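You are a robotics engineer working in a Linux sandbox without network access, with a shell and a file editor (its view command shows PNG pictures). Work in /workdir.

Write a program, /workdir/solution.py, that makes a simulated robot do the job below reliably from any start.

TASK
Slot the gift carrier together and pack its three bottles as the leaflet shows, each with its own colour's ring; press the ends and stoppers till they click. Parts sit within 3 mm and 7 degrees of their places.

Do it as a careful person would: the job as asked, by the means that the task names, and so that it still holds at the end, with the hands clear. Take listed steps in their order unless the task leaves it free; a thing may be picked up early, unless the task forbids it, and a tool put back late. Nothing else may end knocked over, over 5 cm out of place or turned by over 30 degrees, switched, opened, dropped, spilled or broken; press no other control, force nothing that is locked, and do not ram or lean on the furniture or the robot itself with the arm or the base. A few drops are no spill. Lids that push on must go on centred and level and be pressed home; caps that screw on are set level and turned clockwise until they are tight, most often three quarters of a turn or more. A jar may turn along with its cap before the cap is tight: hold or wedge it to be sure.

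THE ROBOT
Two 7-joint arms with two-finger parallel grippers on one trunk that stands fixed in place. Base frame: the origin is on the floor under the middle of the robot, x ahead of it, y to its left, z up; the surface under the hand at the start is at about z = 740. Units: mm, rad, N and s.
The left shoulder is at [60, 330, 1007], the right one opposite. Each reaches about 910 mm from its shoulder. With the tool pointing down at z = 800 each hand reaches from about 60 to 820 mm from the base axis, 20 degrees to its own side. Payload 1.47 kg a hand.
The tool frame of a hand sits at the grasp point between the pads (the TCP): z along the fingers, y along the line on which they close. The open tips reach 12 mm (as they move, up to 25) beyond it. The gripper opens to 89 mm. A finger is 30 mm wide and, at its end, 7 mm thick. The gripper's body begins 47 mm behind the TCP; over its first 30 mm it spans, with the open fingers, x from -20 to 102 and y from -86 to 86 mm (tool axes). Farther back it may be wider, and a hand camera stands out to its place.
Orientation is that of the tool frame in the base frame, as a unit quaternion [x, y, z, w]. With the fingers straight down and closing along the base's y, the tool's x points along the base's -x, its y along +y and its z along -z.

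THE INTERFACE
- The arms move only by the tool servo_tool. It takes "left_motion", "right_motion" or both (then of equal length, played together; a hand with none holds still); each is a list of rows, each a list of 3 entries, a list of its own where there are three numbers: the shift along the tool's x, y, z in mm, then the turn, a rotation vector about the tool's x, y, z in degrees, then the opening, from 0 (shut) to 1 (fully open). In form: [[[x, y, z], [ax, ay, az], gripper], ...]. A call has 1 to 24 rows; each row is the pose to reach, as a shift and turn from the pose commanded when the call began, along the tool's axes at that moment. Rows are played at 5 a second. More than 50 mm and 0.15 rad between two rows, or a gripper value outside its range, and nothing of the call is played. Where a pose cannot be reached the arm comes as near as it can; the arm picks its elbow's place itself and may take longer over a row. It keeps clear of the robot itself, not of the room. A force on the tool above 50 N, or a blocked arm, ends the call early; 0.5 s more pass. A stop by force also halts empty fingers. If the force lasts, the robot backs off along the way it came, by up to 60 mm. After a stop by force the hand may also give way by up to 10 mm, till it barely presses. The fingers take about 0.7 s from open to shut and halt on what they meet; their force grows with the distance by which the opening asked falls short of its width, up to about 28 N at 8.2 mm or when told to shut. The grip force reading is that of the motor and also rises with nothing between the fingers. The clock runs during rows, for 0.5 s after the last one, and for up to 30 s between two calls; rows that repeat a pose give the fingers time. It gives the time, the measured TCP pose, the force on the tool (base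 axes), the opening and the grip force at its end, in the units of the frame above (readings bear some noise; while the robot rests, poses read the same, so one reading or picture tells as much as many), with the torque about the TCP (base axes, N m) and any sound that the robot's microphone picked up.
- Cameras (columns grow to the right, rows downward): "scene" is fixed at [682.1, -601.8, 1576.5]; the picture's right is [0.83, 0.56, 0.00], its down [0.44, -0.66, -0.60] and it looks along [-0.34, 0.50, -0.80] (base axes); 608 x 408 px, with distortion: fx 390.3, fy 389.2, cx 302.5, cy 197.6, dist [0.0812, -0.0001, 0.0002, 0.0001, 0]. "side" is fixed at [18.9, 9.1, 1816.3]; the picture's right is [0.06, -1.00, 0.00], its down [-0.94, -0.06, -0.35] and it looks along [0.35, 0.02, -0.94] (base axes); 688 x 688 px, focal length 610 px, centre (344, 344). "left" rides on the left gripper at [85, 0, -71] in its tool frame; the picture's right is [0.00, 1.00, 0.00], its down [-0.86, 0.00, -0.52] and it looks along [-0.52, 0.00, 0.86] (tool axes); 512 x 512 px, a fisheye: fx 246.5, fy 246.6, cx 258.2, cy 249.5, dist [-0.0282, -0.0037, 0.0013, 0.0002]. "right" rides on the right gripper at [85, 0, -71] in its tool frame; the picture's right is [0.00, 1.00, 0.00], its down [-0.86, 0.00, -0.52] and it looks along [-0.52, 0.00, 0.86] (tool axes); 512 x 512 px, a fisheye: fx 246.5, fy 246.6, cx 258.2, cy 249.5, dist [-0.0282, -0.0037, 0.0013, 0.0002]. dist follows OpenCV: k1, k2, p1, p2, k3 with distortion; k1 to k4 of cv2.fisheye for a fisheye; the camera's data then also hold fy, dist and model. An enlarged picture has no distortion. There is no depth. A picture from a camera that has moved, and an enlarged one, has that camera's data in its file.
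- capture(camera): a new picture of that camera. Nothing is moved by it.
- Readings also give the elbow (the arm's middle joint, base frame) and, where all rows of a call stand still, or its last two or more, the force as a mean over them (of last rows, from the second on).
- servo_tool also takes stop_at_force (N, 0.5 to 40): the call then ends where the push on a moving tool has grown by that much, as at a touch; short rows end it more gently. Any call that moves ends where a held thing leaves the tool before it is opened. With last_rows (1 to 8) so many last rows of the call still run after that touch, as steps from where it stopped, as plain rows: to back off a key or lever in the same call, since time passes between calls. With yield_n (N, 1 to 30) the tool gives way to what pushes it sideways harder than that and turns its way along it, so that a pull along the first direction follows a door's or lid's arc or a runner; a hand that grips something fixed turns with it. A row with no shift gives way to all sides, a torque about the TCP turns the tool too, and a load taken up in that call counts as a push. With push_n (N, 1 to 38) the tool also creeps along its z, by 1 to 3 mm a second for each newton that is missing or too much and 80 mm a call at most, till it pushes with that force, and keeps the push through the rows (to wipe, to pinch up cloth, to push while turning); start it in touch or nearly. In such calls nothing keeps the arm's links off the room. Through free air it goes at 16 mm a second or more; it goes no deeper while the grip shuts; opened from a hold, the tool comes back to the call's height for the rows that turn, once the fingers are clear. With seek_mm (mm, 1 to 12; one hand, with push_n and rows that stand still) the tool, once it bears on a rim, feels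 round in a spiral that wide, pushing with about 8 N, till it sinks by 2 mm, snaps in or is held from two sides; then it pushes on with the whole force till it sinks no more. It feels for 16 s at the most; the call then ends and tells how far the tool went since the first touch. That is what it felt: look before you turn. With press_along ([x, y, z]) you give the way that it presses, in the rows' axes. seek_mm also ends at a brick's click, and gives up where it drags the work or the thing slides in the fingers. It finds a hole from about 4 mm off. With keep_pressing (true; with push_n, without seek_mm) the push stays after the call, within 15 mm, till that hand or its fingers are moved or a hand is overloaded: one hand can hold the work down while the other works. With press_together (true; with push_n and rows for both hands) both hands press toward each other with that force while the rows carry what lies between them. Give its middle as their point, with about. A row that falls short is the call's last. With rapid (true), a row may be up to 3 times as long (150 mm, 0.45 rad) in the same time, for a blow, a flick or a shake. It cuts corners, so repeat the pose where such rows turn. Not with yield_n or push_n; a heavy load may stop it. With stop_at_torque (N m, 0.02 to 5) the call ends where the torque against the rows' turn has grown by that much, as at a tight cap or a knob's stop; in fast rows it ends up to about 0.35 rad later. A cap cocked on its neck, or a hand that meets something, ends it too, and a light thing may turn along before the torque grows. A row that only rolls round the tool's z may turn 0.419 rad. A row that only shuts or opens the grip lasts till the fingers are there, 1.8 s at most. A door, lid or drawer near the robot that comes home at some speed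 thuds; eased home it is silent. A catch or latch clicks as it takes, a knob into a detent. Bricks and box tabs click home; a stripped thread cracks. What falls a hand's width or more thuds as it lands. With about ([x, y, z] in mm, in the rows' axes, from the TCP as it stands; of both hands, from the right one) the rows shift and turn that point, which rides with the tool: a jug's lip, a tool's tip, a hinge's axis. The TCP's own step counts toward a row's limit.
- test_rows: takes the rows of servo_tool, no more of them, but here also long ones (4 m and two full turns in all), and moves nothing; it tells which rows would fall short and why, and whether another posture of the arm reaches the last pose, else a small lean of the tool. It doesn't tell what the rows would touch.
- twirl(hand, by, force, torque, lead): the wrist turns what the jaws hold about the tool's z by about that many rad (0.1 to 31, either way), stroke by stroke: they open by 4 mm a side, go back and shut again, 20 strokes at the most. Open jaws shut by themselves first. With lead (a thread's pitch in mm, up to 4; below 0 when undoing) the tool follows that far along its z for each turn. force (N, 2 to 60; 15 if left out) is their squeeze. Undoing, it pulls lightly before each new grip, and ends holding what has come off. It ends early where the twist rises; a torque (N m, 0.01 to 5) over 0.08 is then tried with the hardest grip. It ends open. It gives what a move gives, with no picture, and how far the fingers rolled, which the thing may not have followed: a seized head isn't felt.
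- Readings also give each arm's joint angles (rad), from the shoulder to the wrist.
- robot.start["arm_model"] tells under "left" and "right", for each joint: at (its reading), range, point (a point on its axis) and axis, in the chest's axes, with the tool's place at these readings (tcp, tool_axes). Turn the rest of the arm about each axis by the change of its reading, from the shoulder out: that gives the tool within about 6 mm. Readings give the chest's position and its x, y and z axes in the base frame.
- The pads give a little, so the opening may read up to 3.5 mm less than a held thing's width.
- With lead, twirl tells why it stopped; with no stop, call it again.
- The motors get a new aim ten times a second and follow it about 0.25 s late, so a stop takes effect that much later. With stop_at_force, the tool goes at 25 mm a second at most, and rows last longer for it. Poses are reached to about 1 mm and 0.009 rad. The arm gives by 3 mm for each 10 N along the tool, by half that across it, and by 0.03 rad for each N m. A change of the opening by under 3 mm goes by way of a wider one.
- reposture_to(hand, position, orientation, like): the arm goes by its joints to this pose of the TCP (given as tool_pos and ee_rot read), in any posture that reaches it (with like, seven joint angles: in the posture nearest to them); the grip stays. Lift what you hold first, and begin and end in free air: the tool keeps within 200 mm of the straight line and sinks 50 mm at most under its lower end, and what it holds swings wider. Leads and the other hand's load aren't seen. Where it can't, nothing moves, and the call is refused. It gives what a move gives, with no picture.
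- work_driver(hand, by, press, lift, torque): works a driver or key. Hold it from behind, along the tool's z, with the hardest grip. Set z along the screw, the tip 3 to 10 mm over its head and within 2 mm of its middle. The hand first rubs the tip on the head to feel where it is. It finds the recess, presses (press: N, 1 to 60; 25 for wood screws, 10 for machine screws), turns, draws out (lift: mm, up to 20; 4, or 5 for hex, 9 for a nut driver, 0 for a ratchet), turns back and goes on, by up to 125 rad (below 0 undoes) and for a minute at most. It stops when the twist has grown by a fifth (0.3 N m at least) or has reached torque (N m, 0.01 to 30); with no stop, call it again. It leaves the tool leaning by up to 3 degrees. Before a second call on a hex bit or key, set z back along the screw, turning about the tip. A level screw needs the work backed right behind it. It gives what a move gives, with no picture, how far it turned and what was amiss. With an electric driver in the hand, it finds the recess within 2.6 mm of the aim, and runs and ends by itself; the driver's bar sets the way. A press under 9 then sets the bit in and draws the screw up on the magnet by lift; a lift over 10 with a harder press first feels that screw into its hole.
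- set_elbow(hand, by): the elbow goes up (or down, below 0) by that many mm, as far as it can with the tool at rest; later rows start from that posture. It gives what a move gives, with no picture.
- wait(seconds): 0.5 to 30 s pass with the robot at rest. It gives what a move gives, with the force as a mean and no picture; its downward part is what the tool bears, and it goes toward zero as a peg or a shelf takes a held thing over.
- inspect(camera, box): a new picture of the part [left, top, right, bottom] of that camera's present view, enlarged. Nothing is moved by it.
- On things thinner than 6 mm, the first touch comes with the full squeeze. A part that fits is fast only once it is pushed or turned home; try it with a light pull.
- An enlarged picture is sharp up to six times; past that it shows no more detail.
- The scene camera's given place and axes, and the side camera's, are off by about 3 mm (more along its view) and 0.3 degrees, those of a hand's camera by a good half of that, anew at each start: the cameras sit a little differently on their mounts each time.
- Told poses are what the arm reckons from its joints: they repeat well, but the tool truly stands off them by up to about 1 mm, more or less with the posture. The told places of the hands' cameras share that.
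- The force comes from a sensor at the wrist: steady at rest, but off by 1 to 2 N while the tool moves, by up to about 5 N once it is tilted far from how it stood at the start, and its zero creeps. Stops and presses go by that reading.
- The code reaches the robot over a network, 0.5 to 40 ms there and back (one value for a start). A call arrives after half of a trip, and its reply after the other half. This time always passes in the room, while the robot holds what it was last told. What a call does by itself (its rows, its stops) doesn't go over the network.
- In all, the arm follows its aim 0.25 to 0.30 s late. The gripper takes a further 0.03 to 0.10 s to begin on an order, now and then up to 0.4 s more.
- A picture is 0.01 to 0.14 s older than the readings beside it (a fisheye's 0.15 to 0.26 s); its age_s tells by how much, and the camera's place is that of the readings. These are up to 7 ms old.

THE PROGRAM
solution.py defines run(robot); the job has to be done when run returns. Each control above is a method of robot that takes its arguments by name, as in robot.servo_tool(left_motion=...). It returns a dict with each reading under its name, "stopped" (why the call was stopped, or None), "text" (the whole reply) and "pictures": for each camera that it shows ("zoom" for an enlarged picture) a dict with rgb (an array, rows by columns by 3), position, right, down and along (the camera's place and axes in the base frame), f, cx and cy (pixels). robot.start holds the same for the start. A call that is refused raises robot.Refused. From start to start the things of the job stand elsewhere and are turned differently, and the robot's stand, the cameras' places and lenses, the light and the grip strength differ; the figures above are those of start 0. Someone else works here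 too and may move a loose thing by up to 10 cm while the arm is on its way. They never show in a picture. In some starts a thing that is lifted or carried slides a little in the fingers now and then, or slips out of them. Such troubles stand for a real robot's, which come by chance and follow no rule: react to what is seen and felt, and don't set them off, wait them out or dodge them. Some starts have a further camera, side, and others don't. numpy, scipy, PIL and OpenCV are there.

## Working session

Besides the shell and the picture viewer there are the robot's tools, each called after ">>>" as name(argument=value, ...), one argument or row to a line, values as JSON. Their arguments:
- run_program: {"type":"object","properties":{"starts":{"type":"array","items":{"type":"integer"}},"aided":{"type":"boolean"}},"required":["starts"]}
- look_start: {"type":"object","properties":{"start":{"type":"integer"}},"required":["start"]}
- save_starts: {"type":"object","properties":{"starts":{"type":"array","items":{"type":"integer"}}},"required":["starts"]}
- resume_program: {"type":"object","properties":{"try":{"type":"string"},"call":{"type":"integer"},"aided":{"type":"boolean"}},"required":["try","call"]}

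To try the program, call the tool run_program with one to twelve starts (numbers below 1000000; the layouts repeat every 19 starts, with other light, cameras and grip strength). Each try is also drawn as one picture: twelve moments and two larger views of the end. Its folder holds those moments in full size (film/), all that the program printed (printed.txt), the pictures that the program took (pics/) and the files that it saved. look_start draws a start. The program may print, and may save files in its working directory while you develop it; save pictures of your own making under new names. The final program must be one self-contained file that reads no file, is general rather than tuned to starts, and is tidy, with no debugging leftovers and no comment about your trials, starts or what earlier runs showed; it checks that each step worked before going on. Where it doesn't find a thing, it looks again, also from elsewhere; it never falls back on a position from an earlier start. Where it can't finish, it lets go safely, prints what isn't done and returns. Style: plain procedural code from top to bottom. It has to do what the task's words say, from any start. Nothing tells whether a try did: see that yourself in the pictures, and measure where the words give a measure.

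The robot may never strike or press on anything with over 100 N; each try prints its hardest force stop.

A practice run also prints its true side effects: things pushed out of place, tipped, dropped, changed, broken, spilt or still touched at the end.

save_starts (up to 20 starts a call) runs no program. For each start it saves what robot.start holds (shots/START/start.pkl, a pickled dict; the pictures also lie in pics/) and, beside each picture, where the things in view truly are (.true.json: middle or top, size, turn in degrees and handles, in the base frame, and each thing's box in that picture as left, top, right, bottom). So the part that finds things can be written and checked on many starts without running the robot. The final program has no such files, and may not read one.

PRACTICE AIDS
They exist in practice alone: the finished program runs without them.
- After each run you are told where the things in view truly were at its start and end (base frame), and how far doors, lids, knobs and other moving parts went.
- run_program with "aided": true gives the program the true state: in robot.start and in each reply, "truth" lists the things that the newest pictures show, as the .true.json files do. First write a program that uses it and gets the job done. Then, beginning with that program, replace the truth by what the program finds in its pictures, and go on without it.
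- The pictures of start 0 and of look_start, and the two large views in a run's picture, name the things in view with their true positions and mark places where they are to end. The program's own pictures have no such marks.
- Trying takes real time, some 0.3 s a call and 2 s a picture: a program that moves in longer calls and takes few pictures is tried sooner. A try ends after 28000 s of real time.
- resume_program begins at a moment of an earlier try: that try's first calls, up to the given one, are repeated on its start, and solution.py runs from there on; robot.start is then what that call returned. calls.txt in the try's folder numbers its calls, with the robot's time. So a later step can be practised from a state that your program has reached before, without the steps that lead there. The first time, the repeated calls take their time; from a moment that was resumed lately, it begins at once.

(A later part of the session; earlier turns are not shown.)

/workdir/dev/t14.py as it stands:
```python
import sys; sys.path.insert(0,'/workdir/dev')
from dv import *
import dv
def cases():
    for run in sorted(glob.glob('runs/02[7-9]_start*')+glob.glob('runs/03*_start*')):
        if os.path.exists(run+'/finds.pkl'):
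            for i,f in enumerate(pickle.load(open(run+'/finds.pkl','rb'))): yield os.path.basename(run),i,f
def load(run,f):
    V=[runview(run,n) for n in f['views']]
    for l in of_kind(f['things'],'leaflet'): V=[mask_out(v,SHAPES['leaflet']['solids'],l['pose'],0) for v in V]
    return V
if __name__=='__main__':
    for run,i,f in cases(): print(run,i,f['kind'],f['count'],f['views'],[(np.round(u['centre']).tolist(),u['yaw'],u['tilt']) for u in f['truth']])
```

```bash
cd /workdir && cat src/g_job.py
```

```text
# ---------------------------------------------------------------- making room

def tips_below(thing, seat):
    """How far the fingertips reach below the held thing when it is turned as at the seat."""
    seated = dict(thing, pose=seat)
    return max(0.0, height_over_tips(seated, seat @ thing["grip"], thing["width"]) - np.ptp(outline_of(seated)[:, 2]))


def put_down(cell, hand, seat):
    """Sets the held thing down at the seat, by touch, and looks whether it stays there; True if it is let go."""
    thing = cell["held"][hand]
    above = shift(z=35 + tips_below(thing, seat)) @ seat @ thing["grip"]
    if not (fly(cell, hand, above, descend=False) and move(cell, hand, above, stride=5.0, rest=2, stop_at_force=8)):
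        return False
    sight_held(cell, hand, look(cell, hand, outline_of(thing)))
    tip, axes = inverse(thing["grip"])[:3, 3], (turn(z=yaw_of(seat))[:3, :3] * [1, 1, -1]).T
    fall = tips_below(thing, seat)
    if not feel_in(cell, hand, shift(z=11 + fall) @ seat @ thing["grip"], tip, axes, (2.0, 0.6, 4.0, 2.8), 8):
        return False
    height = thing["pose"][2, 3] - seat[2, 3] - fall
    move(cell, hand, shift(z=-height - 3) @ cell["aim"][hand], stride=1.0, stop_at_force=2.5)
    let_go(cell, hand, "loose")
    thing["pose"] = shift(*(thing["pose"] - seat)[:2, 3]) @ seat
    if not sight_thing(cell, thing, [look(cell, hand, outline_of(thing))], 2.0):
        find_again(cell, thing)
    return True


def free_hand(cell, hand, guesses=()):
    """Sets what the hand holds down where it was, or on a free spot; looks for it if it has slipped out."""
    thing = cell["held"][hand]
    if still_held(cell, hand):
        maps, fingers = room_maps(cell), hand_points(thing["width"] + 7)
        seats = free_spots(cell, thing, of_kind(cell["things"], "floor"))
        seats.insert(3 * (thing["kind"] == "bar"), thing["rested"])
        tools = [shift(z=4 + tips_below(thing, seat)) @ seat @ thing["grip"] for seat in seats]
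        seats = [seat for seat, tool in zip(seats, tools) if station_cost(maps, hand, tool, fingers) < np.inf]
        for seat in seats[:4]:
            if still_held(cell, hand) and put_down(cell, hand, seat):
                return
    if not still_held(cell, hand):
        cell["held"][hand] = None
        move(cell, hand, shift(z=40) @ cell["aim"][hand], stride=8.0, stop_at_force=10)
        find_again(cell, thing, [thing["rested"], *guesses])


def set_aside(cell, thing, later=None, floors=()):
    """Moves a thing to a free spot, from which it can go to its place in the later world if one is given.

    False if there is no way to try it.
    """
    drops = [0.0, 8.0, 16.0] if lying_plate(thing) else [0.0]
    spots = free_spots(cell, thing, list(floors) + of_kind(cell["things"], "floor")) if can_take(cell, thing) else []
    for spot in spots:
        plan = plan_move(cell, thing, {"pose": spot, "gate": (35 + drops[-1]) * spot[2, :3], "drops": drops})
        if plan and later:
            moved = dict(thing, pose=spot)
            others = [other for other in later[0]["things"] if other.get("real", other) is not thing]
            plan = plan_move(dict(later[0], things=others + [moved]), moved, later[1]) and plan
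        if plan:
            log('ASIDE', thing["kind"], at(thing), spot[:3, 3], brief(plan))  #dev
            if pick(cell, thing, plan):
                put_down(cell, plan["hand"], plan["seat"])
            return True
    return False


def free_ways(cell, thing, things, lengths):
    """Ways along the thing's axes on which it could slide among the things."""
    maps = room_maps(dict(cell, things=things), [thing])
    for length, angle in product(lengths, range(0, 360, 90)):
        way = turn(z=yaw_of(thing["pose"]) + angle)[:3, 0] * length
        if all(room_on_ground(cell, maps, thing["kind"], shift(*way * part) @ thing["pose"]) >= 0
               for part in spaced(0.15, 1, 6 / length)):
            yield way


def push(cell, thing, plan):
    """Pushes a low thing along with the fingertips; True if it is found after that."""
    hand, cell["opening"][hand], start, way = plan
    log('PUSH', thing["kind"], at(thing), way, hand, start[:3, 3], start[:3, 2])  #dev
    before, high, force = middle_of(thing)[0], shift(z=90), 16 if thing["kind"] == "floor" else 7
    if not travel(cell, hand, high @ start):
        return False
    if sight_thing(cell, thing, [look(cell, hand, outline_of(thing))], 2.5):
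        start = shift(*(middle_of(thing)[0] - before)[:2]) @ start
        if move(cell, hand, shift(z=25) @ start, start, stride=8.0, stop_at_force=5):
            move(cell, hand, shift(*way + 7 * unit(way)) @ start, stride=4.0, stop_at_force=force)
            thing["pose"] = shift(*(cell["aim"][hand] - start)[:3, 3] * [1, 1, 0] - 7 * unit(way)) @ thing["pose"]
        back = shift(*-5 * unit(way)) @ cell["aim"][hand]
        move(cell, hand, back, back, high @ back, stride=8.0, rest=2)
        view = look(cell, hand, outline_of(thing))
        if thing["pose"][2, 2] > 0.998 and sighted(cell, [thing], [view], (5, 5, 0.5, 0.1, 0.1, 4)):
            return True
    return find_carrier(cell) if thing["kind"] == "floor" else find_again(cell, thing)


def push_free(cell, thing):
    """Pushes a low thing that the fingers cannot get round out into the open."""
    plan = (fallen(thing) or thing["kind"] not in ("end", "bottle")) and plan_freeing(cell, thing)
    log('FREEING', thing["kind"], at(thing), bool(plan))  #dev
    if plan:
        cell["pushed to"].append(thing["pose"][:3, 3] + plan[-1])
        push(cell, thing, plan)


def move_floor(cell):
    """Pushes the floor to where every part can be fitted, after clearing the way."""
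    floor = of_kind(cell["things"], "floor")[0]
    fixed = [thing for thing in cell["things"] if thing["kind"] not in GRIPS]
    loose = [thing for thing in cell["things"] if thing["kind"] in GRIPS]
    options = []
    for way in free_ways(cell, floor, fixed, (30, 55, 90)):
        sweep = [dict(floor, pose=shift(*way * part) @ floor["pose"]) for part in (0.3, 0.65, 1)]
        blockers = [thing for thing in loose
                    if min(distance_to_carrier(stage, outline_of(thing)) for stage in sweep) < 12]
        cost = np.linalg.norm(sweep[-1]["pose"][:2, 3] - [470, 20]) + 40 * len(blockers)
        options.append((cost, way, sweep, blockers))
    for _, way, sweep, blockers in sorted(options, key=lambda option: option[0])[:6]:
        rest = [thing for thing in cell["things"] if not any(thing is other for other in blockers + [floor])]
        snags = rehearse(dict(cell, things=rest + sweep[-1:]))
        plan = plan_push(dict(cell, things=rest + [floor]), floor, way)
        if plan and all(can_place(world, thing["kind"], place) for world, thing, place in snags):
            return set_aside(cell, blockers[0], floors=sweep) if blockers else push(cell, floor, plan)
    return False


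def make_room(cell):
    """Moves one thing that would be in the way later on, or out of reach by then; False if there is none."""
    floor = of_kind(cell["things"], "floor")[0]
    loose = sorted((thing for thing in cell["things"] if thing["kind"] in GRIPS and thing["state"] == "loose"),
                   key=lambda thing: distance_to_carrier(floor, outline_of(thing)))
    if loose and distance_to_carrier(floor, outline_of(loose[0])) < 1.5:
        if not set_aside(cell, loose[0]):
            push_free(cell, loose[0])
        return True
    for world, thing, place in rehearse(cell):
        log('SNAG', thing["kind"], at(thing))  #dev
        if not can_place(world, thing["kind"], place):
            for blocker in loose[:4]:
                rest = [other for other in world["things"] if other["real"] is not blocker or other["state"] == "set"]
                if can_place(dict(world, things=rest), thing["kind"], place):
                    set_aside(cell, blocker)
                    return True
            return len(built_parts(cell)) == 1 and move_floor(cell)
        elif not can_take(world, thing):
            thing = thing["real"]
            if can_take(cell, thing):
                set_aside(cell, thing, (world, place))
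                return True
            for blocker in sorted(loose, key=lambda other: np.linalg.norm((other["pose"] - thing["pose"])[:2, 3]))[1:4]:
                if can_take(dict(cell, things=[other for other in cell["things"] if other is not blocker]), thing):
                    set_aside(cell, blocker)
                    return True
    return False


def make_handy(cell, thing, place):
    """Brings a thing that cannot go to its place in one grip to where it can."""
    plan = face_down(thing) and plan_turning(cell, thing)
    if plan:
        log('TURN', at(thing), brief(plan), plan["swings"]["left"][0][2, 3])  #dev
        turn_over(cell, thing, plan)
        return
    if thing["kind"] == "bar" and not fallen(thing) and not can_take(cell, thing):
        rest = [other for other in cell["things"] if other is not thing]
        for way in free_ways(cell, thing, rest, (40, 60, 85, 115)):
            short = dict(thing, pose=shift(*way - 8 * unit(way)) @ thing["pose"])
            plan = plan_push(cell, thing, way)
            if plan and can_take(dict(cell, things=rest), short):
                push(cell, thing, plan)
                return
    if not set_aside(cell, thing, (cell, place)):
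        push_free(cell, thing)


# ---------------------------------------------------------------- the job

def bring_and_fit(cell, hand, plan, seat, gate):
    """Takes the held part to the carrier, fits it and lets go; seat and gate are poses on the floor."""
    thing, floor = cell["held"][hand], of_kind(cell["things"], "floor")[0]
    anchor = anchor_for(cell, thing["kind"], seat)
    if thing["kind"] == "bar":
        return fit_bar(cell, hand, seat, np.sign((inverse(seat) @ gate)[0, 3]))
    done = (fly(cell, hand, floor["pose"] @ gate @ thing["grip"], descend=False)
            and sight_carrier(cell, look(cell, hand, outline_of(floor)), 2.5)
            and move(cell, hand, floor["pose"] @ gate @ thing["grip"])
            and fit_part(cell, hand, anchor, inverse(anchor["seat"]) @ seat, plan["drop"]))
    if done:
        let_go(cell, hand, "set", floor["pose"][:3, :3] @ (gate - seat)[:3, 3] * [1, 1, 0])
        thing.update(seat=seat, pose=anchor["pose"] @ inverse(anchor["seat"]) @ seat)
    return done


def stays_in_seat(cell, hand, part):
    """Looks at a part that has been let go; where it seems not to be in its seat, looks again from two sides."""
    move(cell, hand, shift(z=40) @ cell["aim"][hand], rest=2)
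    view = look(cell, hand, np.r_[outline_of(part), around(middle_of(part)[0], 60)])
    log('   CHECK', in_sight(cell, part, [view]))  #dev
    if sight_carrier(cell, view, 1.0) and seen_in_seat(cell, part, [view]):
        return True
    return seen_in_seat(cell, part, find_carrier(cell))


def try_step(cell, kind, colour, seat):
    """Fetches a part of that kind and colour and fits it at its seat on the floor; True once it is there."""
    plan, thing = plan_step(cell, kind, colour, seat)
    floor = of_kind(cell["things"], "floor")[0]
    if not plan or face_down(thing):
        make_handy(cell, thing, place_on_carrier(cell["things"], kind, seat))
        return False
    log('STEP', colour, kind, seat[:2, 3], brief(plan), round(time.time() - T0))  #dev
    turned, gate = (inverse(floor["pose"]) @ plan[name] for name in ("seat", "gate"))
    hand = plan["hand"]
    cell["tried"].append(plan)
    if not pick(cell, thing, plan):
        return False
    if not bring_and_fit(cell, hand, plan, turned, gate):
        if cell["held"][hand]:
            free_hand(cell, hand, [floor["pose"] @ turned])
    elif cell["clicked"] or kind == "bar" or stays_in_seat(cell, hand, thing):
        return True
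    else:
        find_again(cell, thing)
    if not any(cell["held"].values()):
        find_carrier(cell)
    for other in of_kind(cell["things"], kind, colour):
        offset = outline_of(other) - outline_of(dict(other, pose=floor["pose"] @ turned))
        if other["state"] == "loose" and kind not in CLICKING and np.abs(offset).max() < 2.5:
            other.update(state="set", seat=turned)
            return True
    return False


def build(cell):
    """Works through the steps; gives up on one that fails again and again, or whose part is nowhere."""
    failures = 0
    while cell["steps"] and failures < 8 and not any(cell["held"].values()):
        kind, colour, seat = cell["steps"][0]
        if not any(thing["state"] == "loose" for thing in of_kind(cell["things"], kind, colour)):
            failures += 4
            search_table(cell, [], kind, lost=True)
        elif cell["rearranged"]:
            cell["rearranged"] = cell["clearings"] < 12 and make_room(cell)
            cell["clearings"] += cell["rearranged"]
        elif try_step(cell, kind, colour, seat):
            failures, cell["tried"], cell["steps"] = 0, [], cell["steps"][1:]
        else:
            failures += 1
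        for hand in HANDS:
            if cell["held"][hand]:
                free_hand(cell, hand)


def faults_of_carrier(cell):
    """Looks the carrier over; gives the parts that are not seen in their places, not even from right beside them."""
    views = find_carrier(cell)
    floor, *parts = built_parts(cell)
    faults = [part for part in parts if not views or not seen_in_seat(cell, part, views, 0.2)]
    for aside in (130, -130):
        if faults:
            views = look_down_at(cell, *carry(floor["pose"], (faults[0]["seat"][0, 3], aside, 0))[:2])
            faults = [part for part in faults if not (in_sight(cell, part, views) and seen_in_seat(cell, part, views))]
            log('FAULTS', [name_of(part) for part in faults])  #dev
    return faults


def leave(cell):
    """Lowers whatever is still in a hand where it came from, lets go, and takes the hands away."""
    for hand in HANDS:
        thing = cell["held"][hand]
        if thing:
            fly(cell, hand, shift(*(thing["rested"] - thing["pose"])[:2, 3]) @ cell["aim"][hand], descend=False)
            fall = outline_of(thing)[:, 2].min() - TABLE
            move(cell, hand, shift(z=-fall) @ cell["aim"][hand], stride=5.0, stop_at_force=3)
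            let_go(cell, hand, "loose")
        park(cell, hand)


def run(robot):
    cell = new_cell(robot)
    try:
        survey(cell)
        for floor in of_kind(cell["things"], "floor"):
            floor["pose"] = floor["pose"] @ turn(z=180 * (floor["pose"][1, 0] < 0))
            build(cell)
        for part in [] if cell["steps"] else faults_of_carrier(cell):
            print("Not seen in its place:", name_of(part))
    except (robot.Refused, ValueError, IndexError) as trouble:
        print("Cannot go on:", trouble)
        import traceback; log('EXC', traceback.format_exc())  #dev
    if cell["steps"]:
        print("Not done:", ", ".join(name_of({"kind": kind, "colour": colour}) for kind, colour, _ in cell["steps"]))
    leave(cell)
    log('END', time.time() - T0)  #dev
```

```bash
cd /workdir && sed -n 1,265p src/f_work.py
```

```text
# ---------------------------------------------------------------- keeping track

def built_parts(cell):
    return of_kind(cell["things"], "floor") + [thing for thing in cell["things"] if thing["state"] == "set"]


def forget(cell, thing):
    cell["things"][:] = [other for other in cell["things"] if other is not thing]


def sighted(cell, group, views, spread, least=0.6, frame=None):
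    """Measures the group, if the views show it near where it is believed to be."""
    before = [thing["pose"] for thing in group]
    met = measure(group, views, cell["things"], spread, frame)
    share = max(colour_share(thing, views, cell["things"]) for thing in group)
    log(f'   see v{views[-1]["n"]}', group[0]["kind"], len(group), f'met {met:.2f} share {share:.2f}', at(group[0]), untwist(inverse(before[0]) @ group[0]["pose"]).round(1), told(cell, group[0]))  #dev
    shot(cell, views[-1])  #dev
    if met > least and (share > 0.3 or met > 0.85):
        return True
    for thing, pose in zip(group, before):
        thing["pose"] = pose
    return False


def sight_thing(cell, thing, views, spread, least=0.6):
    """Measures a single thing; one that has fallen, leans or is held up may be askew as well."""
    kind = thing["kind"]
    if fallen(thing) or thing["pose"][2, 2] < 0.998:
        rolling = 1 + 3 * (kind in ("peg", "stopper")) * np.eye(6)[5]
        return sighted(cell, [thing], views, spread * ASKEW * rolling, least - 0.15, shift(*middle_of(thing)[0]))
    askew = 1.0 if thing["state"] == "shown" else 0.1
    turning = askew, askew + 0.2 * (kind == "bar"), 0.05 if kind in ROUND else spread / 2
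    return sighted(cell, [thing], views, (spread, spread, 1.0, *turning), least - 0.2 * face_down(thing))


def in_sight(cell, thing, views):
    shown = sum(len(edge_samples(thing, view, cell["things"])) for view in views)
    return shown > max(40, 0.25 * len(SHAPES[thing["kind"]]["edges"]))


def find_again(cell, thing, guesses=()):
    """Looks for a thing that is not where it was, and for any near it that have gone too; True if all are found."""
    x, y, _ = middle_of(thing)[0]
    forget(cell, thing)
    find_carrier(cell)
    cell["unseen"] = 900.0
    views = look_down_at(cell, max(x, 435) + 75, y + 60) + look_down_at(cell, min(x, 590) - 15, y - 60)
    for other in [other for other in cell["things"] if other["kind"] in GRIPS and other["state"] == "loose"]:
        if np.linalg.norm(middle_of(other)[0][:2] - [x, y]) < 170 and in_sight(cell, other, views):
            if not sight_thing(cell, other, views, 2.5, 0.4):
                forget(cell, other)
    for guess in (new_thing(thing["kind"], thing["colour"], pose) for pose in guesses):
        if in_sight(cell, guess, views) and sighted(cell, [guess], views, (1.5, 1.5, 2.5, 0.3, 0.3, 0.6), 0.7):
            cell["things"].append(guess)
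            break
    found = search_table(cell, views, lost=True)
    cell.update(unseen=TABLE, rearranged=True)
    return found


def find_carrier(cell):
    """Looks for the floor, and what stands on it, round about where it was; gives the views if it is found."""
    parts = built_parts(cell)
    before, others = parts[0]["pose"], [thing for thing in cell["things"] if thing["state"] == "loose"]
    x, y, _ = before[:3, 3]
    for hand in HANDS:
        if arm_joints(hand, at_height(cell["aim"][hand], 1060))[2] < 12:
            park(cell, hand)
    cell["unseen"] = 965.0
    views = look_down_at(cell, x + 30, y + 90) + look_down_at(cell, x + 30, y - 90)
    cell["unseen"] = TABLE
    if not views:
        return []
    places = search(views, "floor", "dark", [x - 140, x + 140, y - 140, y + 140], [TABLE], np.arange(0, 180, 3), 6)
    trials = []
    for pose in [before] + [pose for _, pose in places]:
        pose = standing(*pose[:3, 3], yaw_of(before) + wrap(yaw_of(pose) - yaw_of(before), 180))
        group = [dict(part, pose=pose @ inverse(before) @ part["pose"]) for part in parts]
        rest = [thing for thing in others if thing is not parts[0]]
        trials.append((measure(group, views, rest + group, (4, 4, 0.5, 0.1, 0.1, 2)), group))
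    met, group = max(trials, key=lambda trial: trial[0])
    log('  CARRIER', np.array([t[0] for t in trials]), at(group[0]))  #dev
    if met > 0.45:
        cell["rearranged"] |= np.linalg.norm((group[0]["pose"] - before)[:2, 3]) > 6
        for part, seen in zip(parts, group):
            part["pose"] = seen["pose"]
    return views if met > 0.45 else []


def sight_carrier(cell, view, spread):
    parts = built_parts(cell)
    floor = parts[0]["pose"]
    levelled = standing(*floor[:2, 3], (floor[2, 3] + TABLE) / 2, yaw_of(floor)) @ inverse(floor)
    for part in parts:
        part["pose"] = levelled @ part["pose"]
    return sighted(cell, parts, [view], (spread, spread, 0.5, 0.1, 0.1, spread / 2), 0.45)


def seen_in_seat(cell, part, views, least=0.3):
    """False if the views show the part's seat, but not the part in it."""
    pose = part["pose"]
    there = not in_sight(cell, part, views) or sighted(cell, [part], views, (0.6, 0.6, 0.6, 0.2, 0.2, 0.2), least)
    part["pose"] = pose
    return there


# How far a held thing may have sunk; its spread sideways, downward and in its swing; how likely that is.
SLIDES = ((0, 0.6, 0.6, 0.4, 0.05), (0, 3.0, 3.0, 5.0, -0.02), (7, 0.6, 5.0, 3.0, 0.0), (19, 0.6, 5.0, 3.0, -0.02),
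          (-7, 1.0, 4.0, 3.0, -0.03))


def sight_held(cell, hand, view):
    """Measures how the held thing sits in the fingers; it may have slid or swung between them."""
    thing, trials = cell["held"][hand], []
    frame, edge_on = view["tool"] @ shift(z=10), thing["kind"] == "end" and not fallen(thing)
    for sunk, aside, down, swing, bonus in SLIDES[:2] if edge_on else SLIDES:
        thing["pose"] = shift(z=-sunk) @ view["tool"] @ inverse(thing["grip"])
        met = measure([thing], [view], cell["things"], (aside, 0.3, 0.3 if edge_on else down, 0.3, swing, 0.3), frame)
        trials.append((met + bonus, thing["pose"]))
    met, pose = max(trials, key=lambda trial: trial[0])
    log(f'   held v{view["n"]}', thing["kind"], np.array([t[0] for t in trials]), untwist(inverse(frame) @ pose @ thing["grip"] @ shift(z=10)).round(1), told(cell, dict(thing, pose=pose)))  #dev
    if met > 0.4:
        thing["grip"] = inverse(pose) @ view["tool"]
    follow_hand(cell, hand)
    shot(cell, view)  #dev


# ---------------------------------------------------------------- taking and letting go

def height_over_tips(thing, tool, width):
    tips = carry(tool, list(product((-8, 8), (-width / 2, width / 2), [finger_reach(width)])))
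    return outline_of(thing)[:, 2].max() - tips[:, 2].min()


def let_go(cell, hand, state, aside=np.zeros(3)):
    """Opens the fingers a little and draws them up off the thing."""
    thing = cell["held"][hand]
    cell["held"][hand], thing["state"] = None, state
    set_fingers(cell, hand, thing["width"] + (5.5 if thing["kind"] == "divider" else 7))
    clear = shift(z=height_over_tips(thing, cell["aim"][hand], thing["width"]) + 14) @ cell["aim"][hand]
    move(cell, hand, clear, clear, shift(*aside) @ clear, stride=12.0, rest=0)


def shut_on(cell, thing, plan, above):
    """Lowers the open fingers round the thing and shuts them; True if it is between them, else they go up again."""
    hand, width, pose = plan["hand"], plan["width"], thing["pose"] @ turn(z=plan["turn"])
    goal, thin = pose @ plan["grip"], lying_plate(thing)
    if move(cell, hand, above @ goal, goal @ shift(z=-3 * thin), stride=8.0, stop_at_force=7):
        if thin:
            move(cell, hand, goal @ shift(z=3), stride=1.5, stop_at_force=2.5)
        set_fingers(cell, hand, (width - 14) * thin)
        if holds_width(cell, hand, width):
            slack = untwist(inverse(goal) @ tool_pose(cell, hand)) * [1, 0, 1, 0, 1, 0]
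            cell["held"][hand], cell["clicked"] = thing, False
            thing.update(state="held", width=width, grip=plan["grip"] @ twist(slack), rested=pose)
            return True
    set_fingers(cell, hand, plan["opening"])
    move(cell, hand, above @ goal)
    return False


def grasp(cell, thing, plan):
    """Looks at the thing twice on the way down and shuts the fingers on it; True if it is between them."""
    hand, width, hold = plan["hand"], plan["width"], turn(z=plan["turn"]) @ plan["grip"]
    up = -(thing["pose"] @ hold)[:3, 2] if lying_plate(thing) else up_of(thing)
    above = shift(*up * (height_over_tips(thing, thing["pose"] @ hold, width) + 16))
    cell["opening"][hand] = plan["opening"]
    if not travel(cell, hand, above @ thing["pose"] @ hold, descend=False):
        return False
    views, there, long = [], True, thing["kind"] == "bar"
    for radius, spread in ((100, 2.5), (35 if thing["kind"] in ROUND else 60, 1.2)):
        if there and (not views or move(cell, hand, above @ thing["pose"] @ hold, rest=2)):
            spot = carry(thing["pose"] @ hold, (0, 0, finger_reach(width)))
            ends = [spot + above[:3, 3], [*spot[:2], outline_of(thing)[:, 2].min()]]
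            views.append(look(cell, hand, outline_of(thing) if long else np.r_[around(spot, radius), ends]))
            there = sight_thing(cell, thing, views, spread)
    if there and len(views) == 2 and measure([thing], views[1:], cell["things"], [0.1] * 6) > 0.45 + 0.3 * long:
        settle(thing, cell["things"], 0.5)
        if shut_on(cell, thing, plan, above):
            return True
    if thing["state"] == "loose":
        find_again(cell, thing)
    return False


def hand_over(cell, thing, plan):
    """The helper takes the fallen thing from above and shows it upright; True once the other hand has it."""
    first, helper, taken = plan["helper"], plan["helper"]["hand"], False
    if not (pick(cell, thing, first) and fly(cell, helper, first["ready"])):
        return False
    if move(cell, helper, first["shown"], rest=3) and still_held(cell, helper):
        in_the_way, rested = new_thing("hand", None, tool_pose(cell, helper)), thing["rested"]
        cell["things"].append(in_the_way)
        thing["state"], cell["parked"][helper] = "shown", True
        taken = grasp(cell, thing, plan)
        if taken:
            cell["held"][helper] = None
            set_fingers(cell, helper, first["width"] + 9)
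            move(cell, helper, cell["aim"][helper] @ shift(z=-70), stride=12.0)
        else:
            park(cell, plan["hand"])
        forget(cell, in_the_way)
        thing.update(state="held", rested=rested)
        cell["parked"][helper] = False
    move(cell, helper, first["ready"])
    if taken:
        park(cell, helper)
    return taken and still_held(cell, plan["hand"])


def pick(cell, thing, plan):
    """Takes the thing up as planned; True if the plan's hand holds it."""
    if "helper" in plan:
        return hand_over(cell, thing, plan)
    if not grasp(cell, thing, plan):
        return False
    move(cell, plan["hand"], shift(*28 * up_of(thing)) @ cell["aim"][plan["hand"]], stride=5.0, stop_at_force=20)
    devheld(cell, plan["hand"])  #dev
    return still_held(cell, plan["hand"])


def take_from_front(cell, hand, ring):
    """Takes a ring that the other hand holds out toward this one; True if the fingers have it."""
    plan = dict(holds_for("ring")[0], hand=hand, turn=0, opening=cell["opening"][hand])
    pose = cell["aim"][hand] @ inverse(plan["grip"])
    pose[:3, 3] = carry(ring["pose"], 12 * UP)
    upright = new_thing("ring", ring["colour"], pose)
    forget(cell, ring)
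    taken = (sighted(cell, [upright], [look(cell, hand, outline_of(upright))], (2.5, 2.5, 1.5, 0.4, 0.4, 0.05), 0.45)
             and shut_on(cell, upright, plan, shift(*25 * pose[:3, 2])))
    upright["rested"] = ring["rested"]
    cell["things"].append(upright if taken else ring)
    return taken


def turn_over(cell, ring, plan):
    """Passes a ring that lies face down from one hand to the other, front to front, so that its colour is on top."""
    giver, taker = plan["hand"], HANDS[plan["hand"] == "left"]
    giving, taking = plan["swings"][giver], plan["swings"][taker]
    if not (pick(cell, ring, plan) and fly(cell, giver, giving[0])):
        return
    cell["parked"][giver], cell["opening"][taker] = True, 64.0
    if move(cell, giver, *giving, giving[-1] @ shift(z=70)) and travel(cell, taker, taking[0]):
        if move(cell, taker, *taking, rest=3) and still_held(cell, giver) and take_from_front(cell, taker, ring):
            cell["held"][giver] = None
            set_fingers(cell, giver, 60.0)
        move(cell, taker, *taking[::-1], stride=15.0)
    move(cell, giver, *giving[::-1], stride=15.0)
    cell["parked"][giver] = False
    park(cell, taker if cell["held"][giver] else giver)


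# ---------------------------------------------------------------- fitting parts
# For each kind: how far above its seat it meets a rim, the force that seats it, and its mouth.
# A mouth is the play along and across it, the force that counts as a touch, and the depth that shows it is in.

FITS = {"end": (11.0, 16.0, (1.8, 0.6, 4.0, 2.8)), "side": (50.0, 11.0, (2.2, 2.2, 7.0, 6.0)),
        "divider": (40.0, 10.0, (2.2, 2.2, 6.0, 6.0)), "bottle": (69.5, 8.0, (1.8, 1.8, 4.0, 7.0)),
        "ring": (42.0, 3.0, (1.8, 1.8, 3.0, 6.0)), "stopper": (12.0, 16.0, (1.3, 1.3, 4.0, 2.8)),
        "peg": (16.0, 4.0, (1.0, 1.0, 4.0, 2.8))}
CLICKING = ("end", "stopper")
```

```bash
cd /workdir && sed -n 1,135p src/e_move.py; sed -n 19,50p src/b_vision.py
```

```text
# ---------------------------------------------------------------- moving
# The cell is a dict of all that is known: the robot, its last reply, the things and each hand's state.

WIDEST = 88.8


def call(cell, control, **arguments):
    reply = getattr(cell["robot"], control)(**arguments)
    cell["reply"].update(reply)
    return reply


def tool_pose(cell, hand):
    pose = shift(*cell["reply"][hand + "_tool_pos"])
    pose[:3, :3] = Rotation.from_quat(cell["reply"][hand + "_ee_rot"]).as_matrix()
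    return pose


def grip_width(cell, hand):
    return cell["reply"][hand + "_grip_width"]


def holds_width(cell, hand, width):
    return -3.8 < grip_width(cell, hand) - width < 2.5


def still_held(cell, hand):
    return holds_width(cell, hand, cell["held"][hand]["width"])


def follow_hand(cell, hand):
    held = cell["held"][hand]
    if held:
        held["pose"] = tool_pose(cell, hand) @ inverse(held["grip"])


def play(cell, hand, poses, **limits):
    """Sends the poses as rows; True if the tool got to the last one."""
    opening = float(np.clip(cell["opening"][hand] / WIDEST, 0, 1))
    for first in range(0, len(poses), 24):
        back, batch = inverse(cell["aim"][hand]), poses[first:first + 24]
        rows = [[six[:3].tolist(), six[3:].tolist(), opening] for six in (untwist(back @ pose) for pose in batch)]
        reply = call(cell, "servo_tool", **{hand + "_motion": rows}, **limits)
        cell["clicked"] |= "snap" in reply["text"] or "click" in reply["text"]
        follow_hand(cell, hand)
        lag = untwist(inverse(batch[-1]) @ tool_pose(cell, hand))
        logcall(cell, hand, rows, limits, lag)  #dev
        if reply["stopped"] or "push_n" in limits or np.linalg.norm(lag[:3]) > 12 or np.linalg.norm(lag[3:]) > 4:
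            cell["aim"][hand] = tool_pose(cell, hand)
            return False
        at_rest = first + 24 >= len(poses) and not limits
        cell["aim"][hand] = batch[-1] @ twist(0.25 * at_rest * lag)
    return True


def along_path(start, waypoints, stride):
    """Evenly spaced poses from the start through the waypoints."""
    corners = [start] + list(waypoints)
    steps = [untwist(inverse(first) @ second) for first, second in zip(corners, corners[1:])]
    marks = np.cumsum([0] + [max(np.linalg.norm(step[:3]) / stride, np.linalg.norm(step[3:]) / 7.5, 1e-6)
                             for step in steps])
    poses = []
    for mark in np.linspace(0, marks[-1], int(marks[-1]) + 2)[1:]:
        index = min(np.searchsorted(marks, mark), len(steps)) - 1
        poses.append(corners[index] @ twist(steps[index] * (mark - marks[index]) / (marks[index + 1] - marks[index])))
    return poses


def move(cell, hand, *waypoints, stride=25.0, rest=1, **limits):
    poses = along_path(cell["aim"][hand], waypoints, stride)
    return play(cell, hand, poses + poses[-1:] * rest, **limits)


def set_fingers(cell, hand, opening):
    cell["opening"][hand] = opening
    play(cell, hand, [cell["aim"][hand]] * 4)


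def riding_points(cell, hand):
    held = cell["held"][hand]
    if held:
        return loaded_points(held)
    return hand_points(round(grip_width(cell, hand) / 10) * 10.0, round(cell["opening"][hand] / 10) * 10.0)[::2]


def raise_elbow(cell, hand):
    sag = arm_joints(hand, tool_pose(cell, hand))[1][2] - cell["reply"][hand + "_elbow"][2]
    if sag > 15:
        call(cell, "set_elbow", hand=hand, by=float(sag))
        log('   elbow', hand, round(sag), cell["reply"][hand + "_elbow"])  #dev


def fly(cell, hand, goal, descend=True):
    """Takes the hand up, over everything and down to the goal; True if it got there."""
    maps = room_maps(cell)
    for _ in range(2):
        roll = OUTWARD[hand] * np.degrees(cell["reply"][hand + "_joint angles"][6])
        poses = route(maps, hand, cell["aim"][hand], goal, riding_points(cell, hand), roll)
        if not poses:
            log('   NO ROUTE', hand, goal[:3, 3])  #dev
            return False
        rise = along_path(cell["aim"][hand], poses[:1], 35.0)
        if poses[0][2, 3] > cell["aim"][hand][2, 3] + 3:
            rise += rise[-1:]
        over = along_path(poses[0], poses[1:], 40.0)
        there = poses[-1][2, 3] < goal[2, 3] + 5
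        if play(cell, hand, rise + over + [goal if there else poses[-1]] * 2):
            raise_elbow(cell, hand)
            return there or not descend or move(cell, hand, goal, rest=2)
        if cell["held"][hand] and not still_held(cell, hand):
            break
        raise_elbow(cell, hand)
    return False


def park(cell, hand):
    aside = min(cell["table"][3] - 215, 430) if hand == "left" else -450
    if not cell["parked"][hand]:
        cell["parked"][hand] = fly(cell, hand, tool_over((340, aside, 1130), 0))


def travel(cell, hand, goal, descend=True):
    park(cell, HANDS[hand == "left"])
    cell["parked"][hand] = False
    return fly(cell, hand, goal, descend)


# ---------------------------------------------------------------- looking

MOUNT = shift(85, 0, -71.2) @ turn(y=-31.17) @ turn(z=90)
WIDE_BOX = [116, 110, 396, 390]




def table_colour(views):
    logs = np.log(np.concatenate([view["rgb"][::4, ::4].reshape(-1, 3) for view in views]) + 4.0)
    logs = logs[(logs.mean(1) > 4.1) & (logs[:, 2] - logs[:, 0] < 0.7) & (logs[:, 2] - logs[:, 1] < 0.35)]
    blueness = logs[:, 2] - logs[:, 0]
    low, high = np.percentile(blueness, [80, 96])
    return np.median(logs[(blueness >= low) & (blueness <= high)], 0)


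def likeness(view, rgb, colour):
    logs = np.log(rgb + np.float32(4)) - view["table"].astype(np.float32)
    marks = (logs[..., 0] - logs[..., 1], logs[..., 2] - logs[..., 1], logs.mean(-1))
    margins = [np.minimum(mark - low, high - mark) / soft
               for mark, (low, high), soft in zip(marks, COLOURS[colour], (0.08, 0.08, 0.3))]
    return np.clip(np.minimum.reduce(margins) + 0.5, 0, 1)


def colours_at(view, pixels):
    pixels = pixels.astype(np.float32)
    return cv2.remap(view["rgb"], pixels[..., 0], pixels[..., 1], cv2.INTER_LINEAR, borderMode=cv2.BORDER_REPLICATE)


def colour_share(thing, views, others):
    """How much of the thing has its own colour in the views."""
    shares = []
    for view in views:
        points = rows_in_sight(carry(thing["pose"], SHAPES[thing["kind"]]["patches"]), thing, view, others)
        if len(points):
            shares += list(likeness(view, colours_at(view, project(view, points)[None]), top_colour(thing))[0])
    return float(np.mean(shares)) if shares else 0.0
```

```bash
cd /workdir && cat dev/t43.py dev/t52.py dev/t42.py; ls dev; ls runs | tail -50; grep -n '"green"\|"glass"' src/*.py
```

```text
"""regression over the recorded lost searches: t43.py TAG"""
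import os; os.environ['OMP_NUM_THREADS']='1'; os.environ['OPENBLAS_NUM_THREADS']='1'
import sys; sys.path.insert(0,'/workdir/dev')
from t14 import *
from multiprocessing import Pool
cv2.setNumThreads(1)
def job(a):
    r,i=a; f=pickle.load(open(f'/workdir/runs/{r}/finds.pkl','rb'))[i]; k=f['kind']
    try: V=[runview('runs/'+r,n) for n in f['views']]
    except Exception as e:
        try: V=[runview(r,n) for n in f['views']]
        except Exception as e: return a,k,None,str(e)
    S=[]; dv.log=lambda *x: S.append(x); dv.at=lambda t:''
    if hasattr(dv,'screened'): V=dv.screened(V,f['things'],True)
    else:
        for l in of_kind(f['things'],'leaflet'): V=[mask_out(v,SHAPES['leaflet']['solids'],l['pose'],0) for v in V]
    T=find_kind(V,k,f['colour'],f['area'],f['things'],f['count'],True,0.3*(len(V)>12))
    C=np.array([u['centre'] for u in f['truth']])
    known=[middle_of(t)[0] for t in f['things'] if t['kind']==k]
    free=[c for c in C if all(np.linalg.norm(c-m)>8 for m in known)]
    res=[(round(float(np.linalg.norm(C-middle_of(t)[0],axis=1).min()),1),middle_of(t)[0].round().tolist()) for t in T]
    return a,k,res,(len(V),[np.round(c).tolist() for c in free],S[-1][3][:3])
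if __name__=='__main__':
    A=[]
    for run in sorted(glob.glob('runs/0[3-9]*_start*')):
        if os.path.exists(run+'/finds.pkl'):
            for i,f in enumerate(pickle.load(open(run+'/finds.pkl','rb'))):
                if f['truth'] and len(f['views'])<=11 and f['kind'] in sys.argv[2:]: A.append((os.path.basename(run),i))
    with Pool(2) as p: R=p.map(job,A,1)
    pickle.dump(R,open(f'/workdir/dev/t43_{sys.argv[1]}.pkl','wb'))
    ok=sum(1 for r in R if r[2] and all(e<8 for e,_ in r[2])); print(len(R),'ok',ok)
    for r in R:
        if not(r[2] and all(e<8 for e,_ in r[2])): print(*r)
import sys; sys.path.insert(0,'/workdir/dev')
from dv import *
ims=[]
for a in sys.argv[1:]:
    r,n,*c=a.split(':'); v=runview(r,int(n)); 
    if v['table'] is None: v['table']=runview(r,20)['table']
    im=v['rgb'].astype(np.uint8); L=(likeness(v,v['rgb'],'green')*255).astype(np.uint8)
    o=np.vstack([im,np.dstack([L]*3)])
    if c:
        p=project(v,np.array([[float(x) for x in c]]))[0].astype(int); x,y=np.clip(p-48,0,416)
        o=np.vstack([cv2.resize(k[y:y+96,x:x+96],(512,512)) for k in (im,np.dstack([L]*3))])
    logs=np.log(v['rgb']+4)-v['table']; m=(logs[...,0]-logs[...,1]<-.2)&(logs[...,2]-logs[...,1]<-.25)
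    print(a,m.sum(),np.percentile(logs[m].mean(1),[5,25,50,75,95]) if m.any() else '')
    ims.append(o)
cv2.imwrite('v/a.png',cv2.resize(np.hstack(ims),None,fx=.7,fy=.7)[:,:,::-1])
"""list the recorded lost searches"""
import glob,os,pickle,numpy as np
n=0
for run in sorted(glob.glob('runs/0[2-9]*_start*')):
    if os.path.exists(run+'/finds.pkl') and os.path.basename(run)[:3]>='030':
        F=pickle.load(open(run+'/finds.pkl','rb')); n+=len(F)
        print(os.path.basename(run),' '.join(f"{i}:{f['kind'][:3]}{len(f['views'])}{'' if f['truth'] else '-'}" for i,f in enumerate(F)))
print(n)
base.py
build11.py
c1.py
cases.pkl
cases2.pkl
dv.py
e1.py
e2.py
e3.py
e4.py
e5.py
e6.py
e7.py
e7a.py
ed.py
ends.py
h2.py
hooks.py
k1.py
keep
lint.py
m1.py
m2.py
ok.py
ov.py
slips.py
sm.sh
t1.py
t10.py
t11.py
t12.py
t13.py
t14.py
t15.py
t16.py
t2.py
t20.py
t21.py
t22.py
t23.py
t24.py
t25.py
t26.py
t3.py
t30.py
t31.py
t32.py
t33.py
t34.py
t35.py
t36.py
t37.py
t38.py
t39.py
t4.py
t40.py
t41.py
t42.py
t43.py
t43_a.pkl
t43_b.pkl
t43_c.pkl
t43_d.pkl
t44.py
t45.py
t46.py
t47.py
t48.py
t49.py
t5.py
t50.py
t51.py
t52.py
t53.py
t6.py
t7.py
t8.py
t9.py
vt.py
x1.py
x2.py
x3.py
x4.py
x5.py
x6.py
x7.py
038_start150
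038_start151
038_start152
038_start153
038_start154
038_start155
039_start114
039_start121
039_start140
039_start145
039_start153
039_start155
040_start1
040_start11
040_start13
040_start19
040_start2
040_start23
040_start25
040_start3
040_start7
041_start1
041_start11
041_start19
041_start2
041_start23
041_start25
041_start3
041_start7
042_start156
042_start157
042_start158
042_start159
042_start160
042_start161
042_start162
042_start163
042_start164
042_start165
042_start169
042_start170
043_start114
043_start147
043_start152
043_start156
043_start158
043_start159
043_start161
043_start164
043_start165
src/b_vision.py:13:    "green": ((-3.0, -0.15), (-3.0, -0.22), (-1.1, 0.6)),
src/b_vision.py:14:    "glass": ((-2.0, 0.18), (-3.0, -0.3), (-3.0, -0.5)),
src/b_vision.py:76:    "bottle": [(40, 27, 0, 0, None), (86, 27, 0, 0, None), (150, 13, 0, 0, "glass")],
src/c_find.py:9:          + [("stopper", "dark", 3), ("peg", "green", 2), ("end", "light", 2), ("side", "light", 2),
src/d_plan.py:464:            + [("peg", "green", standing(x, 0, 186)) for x in (106.6, -106.6)])
```

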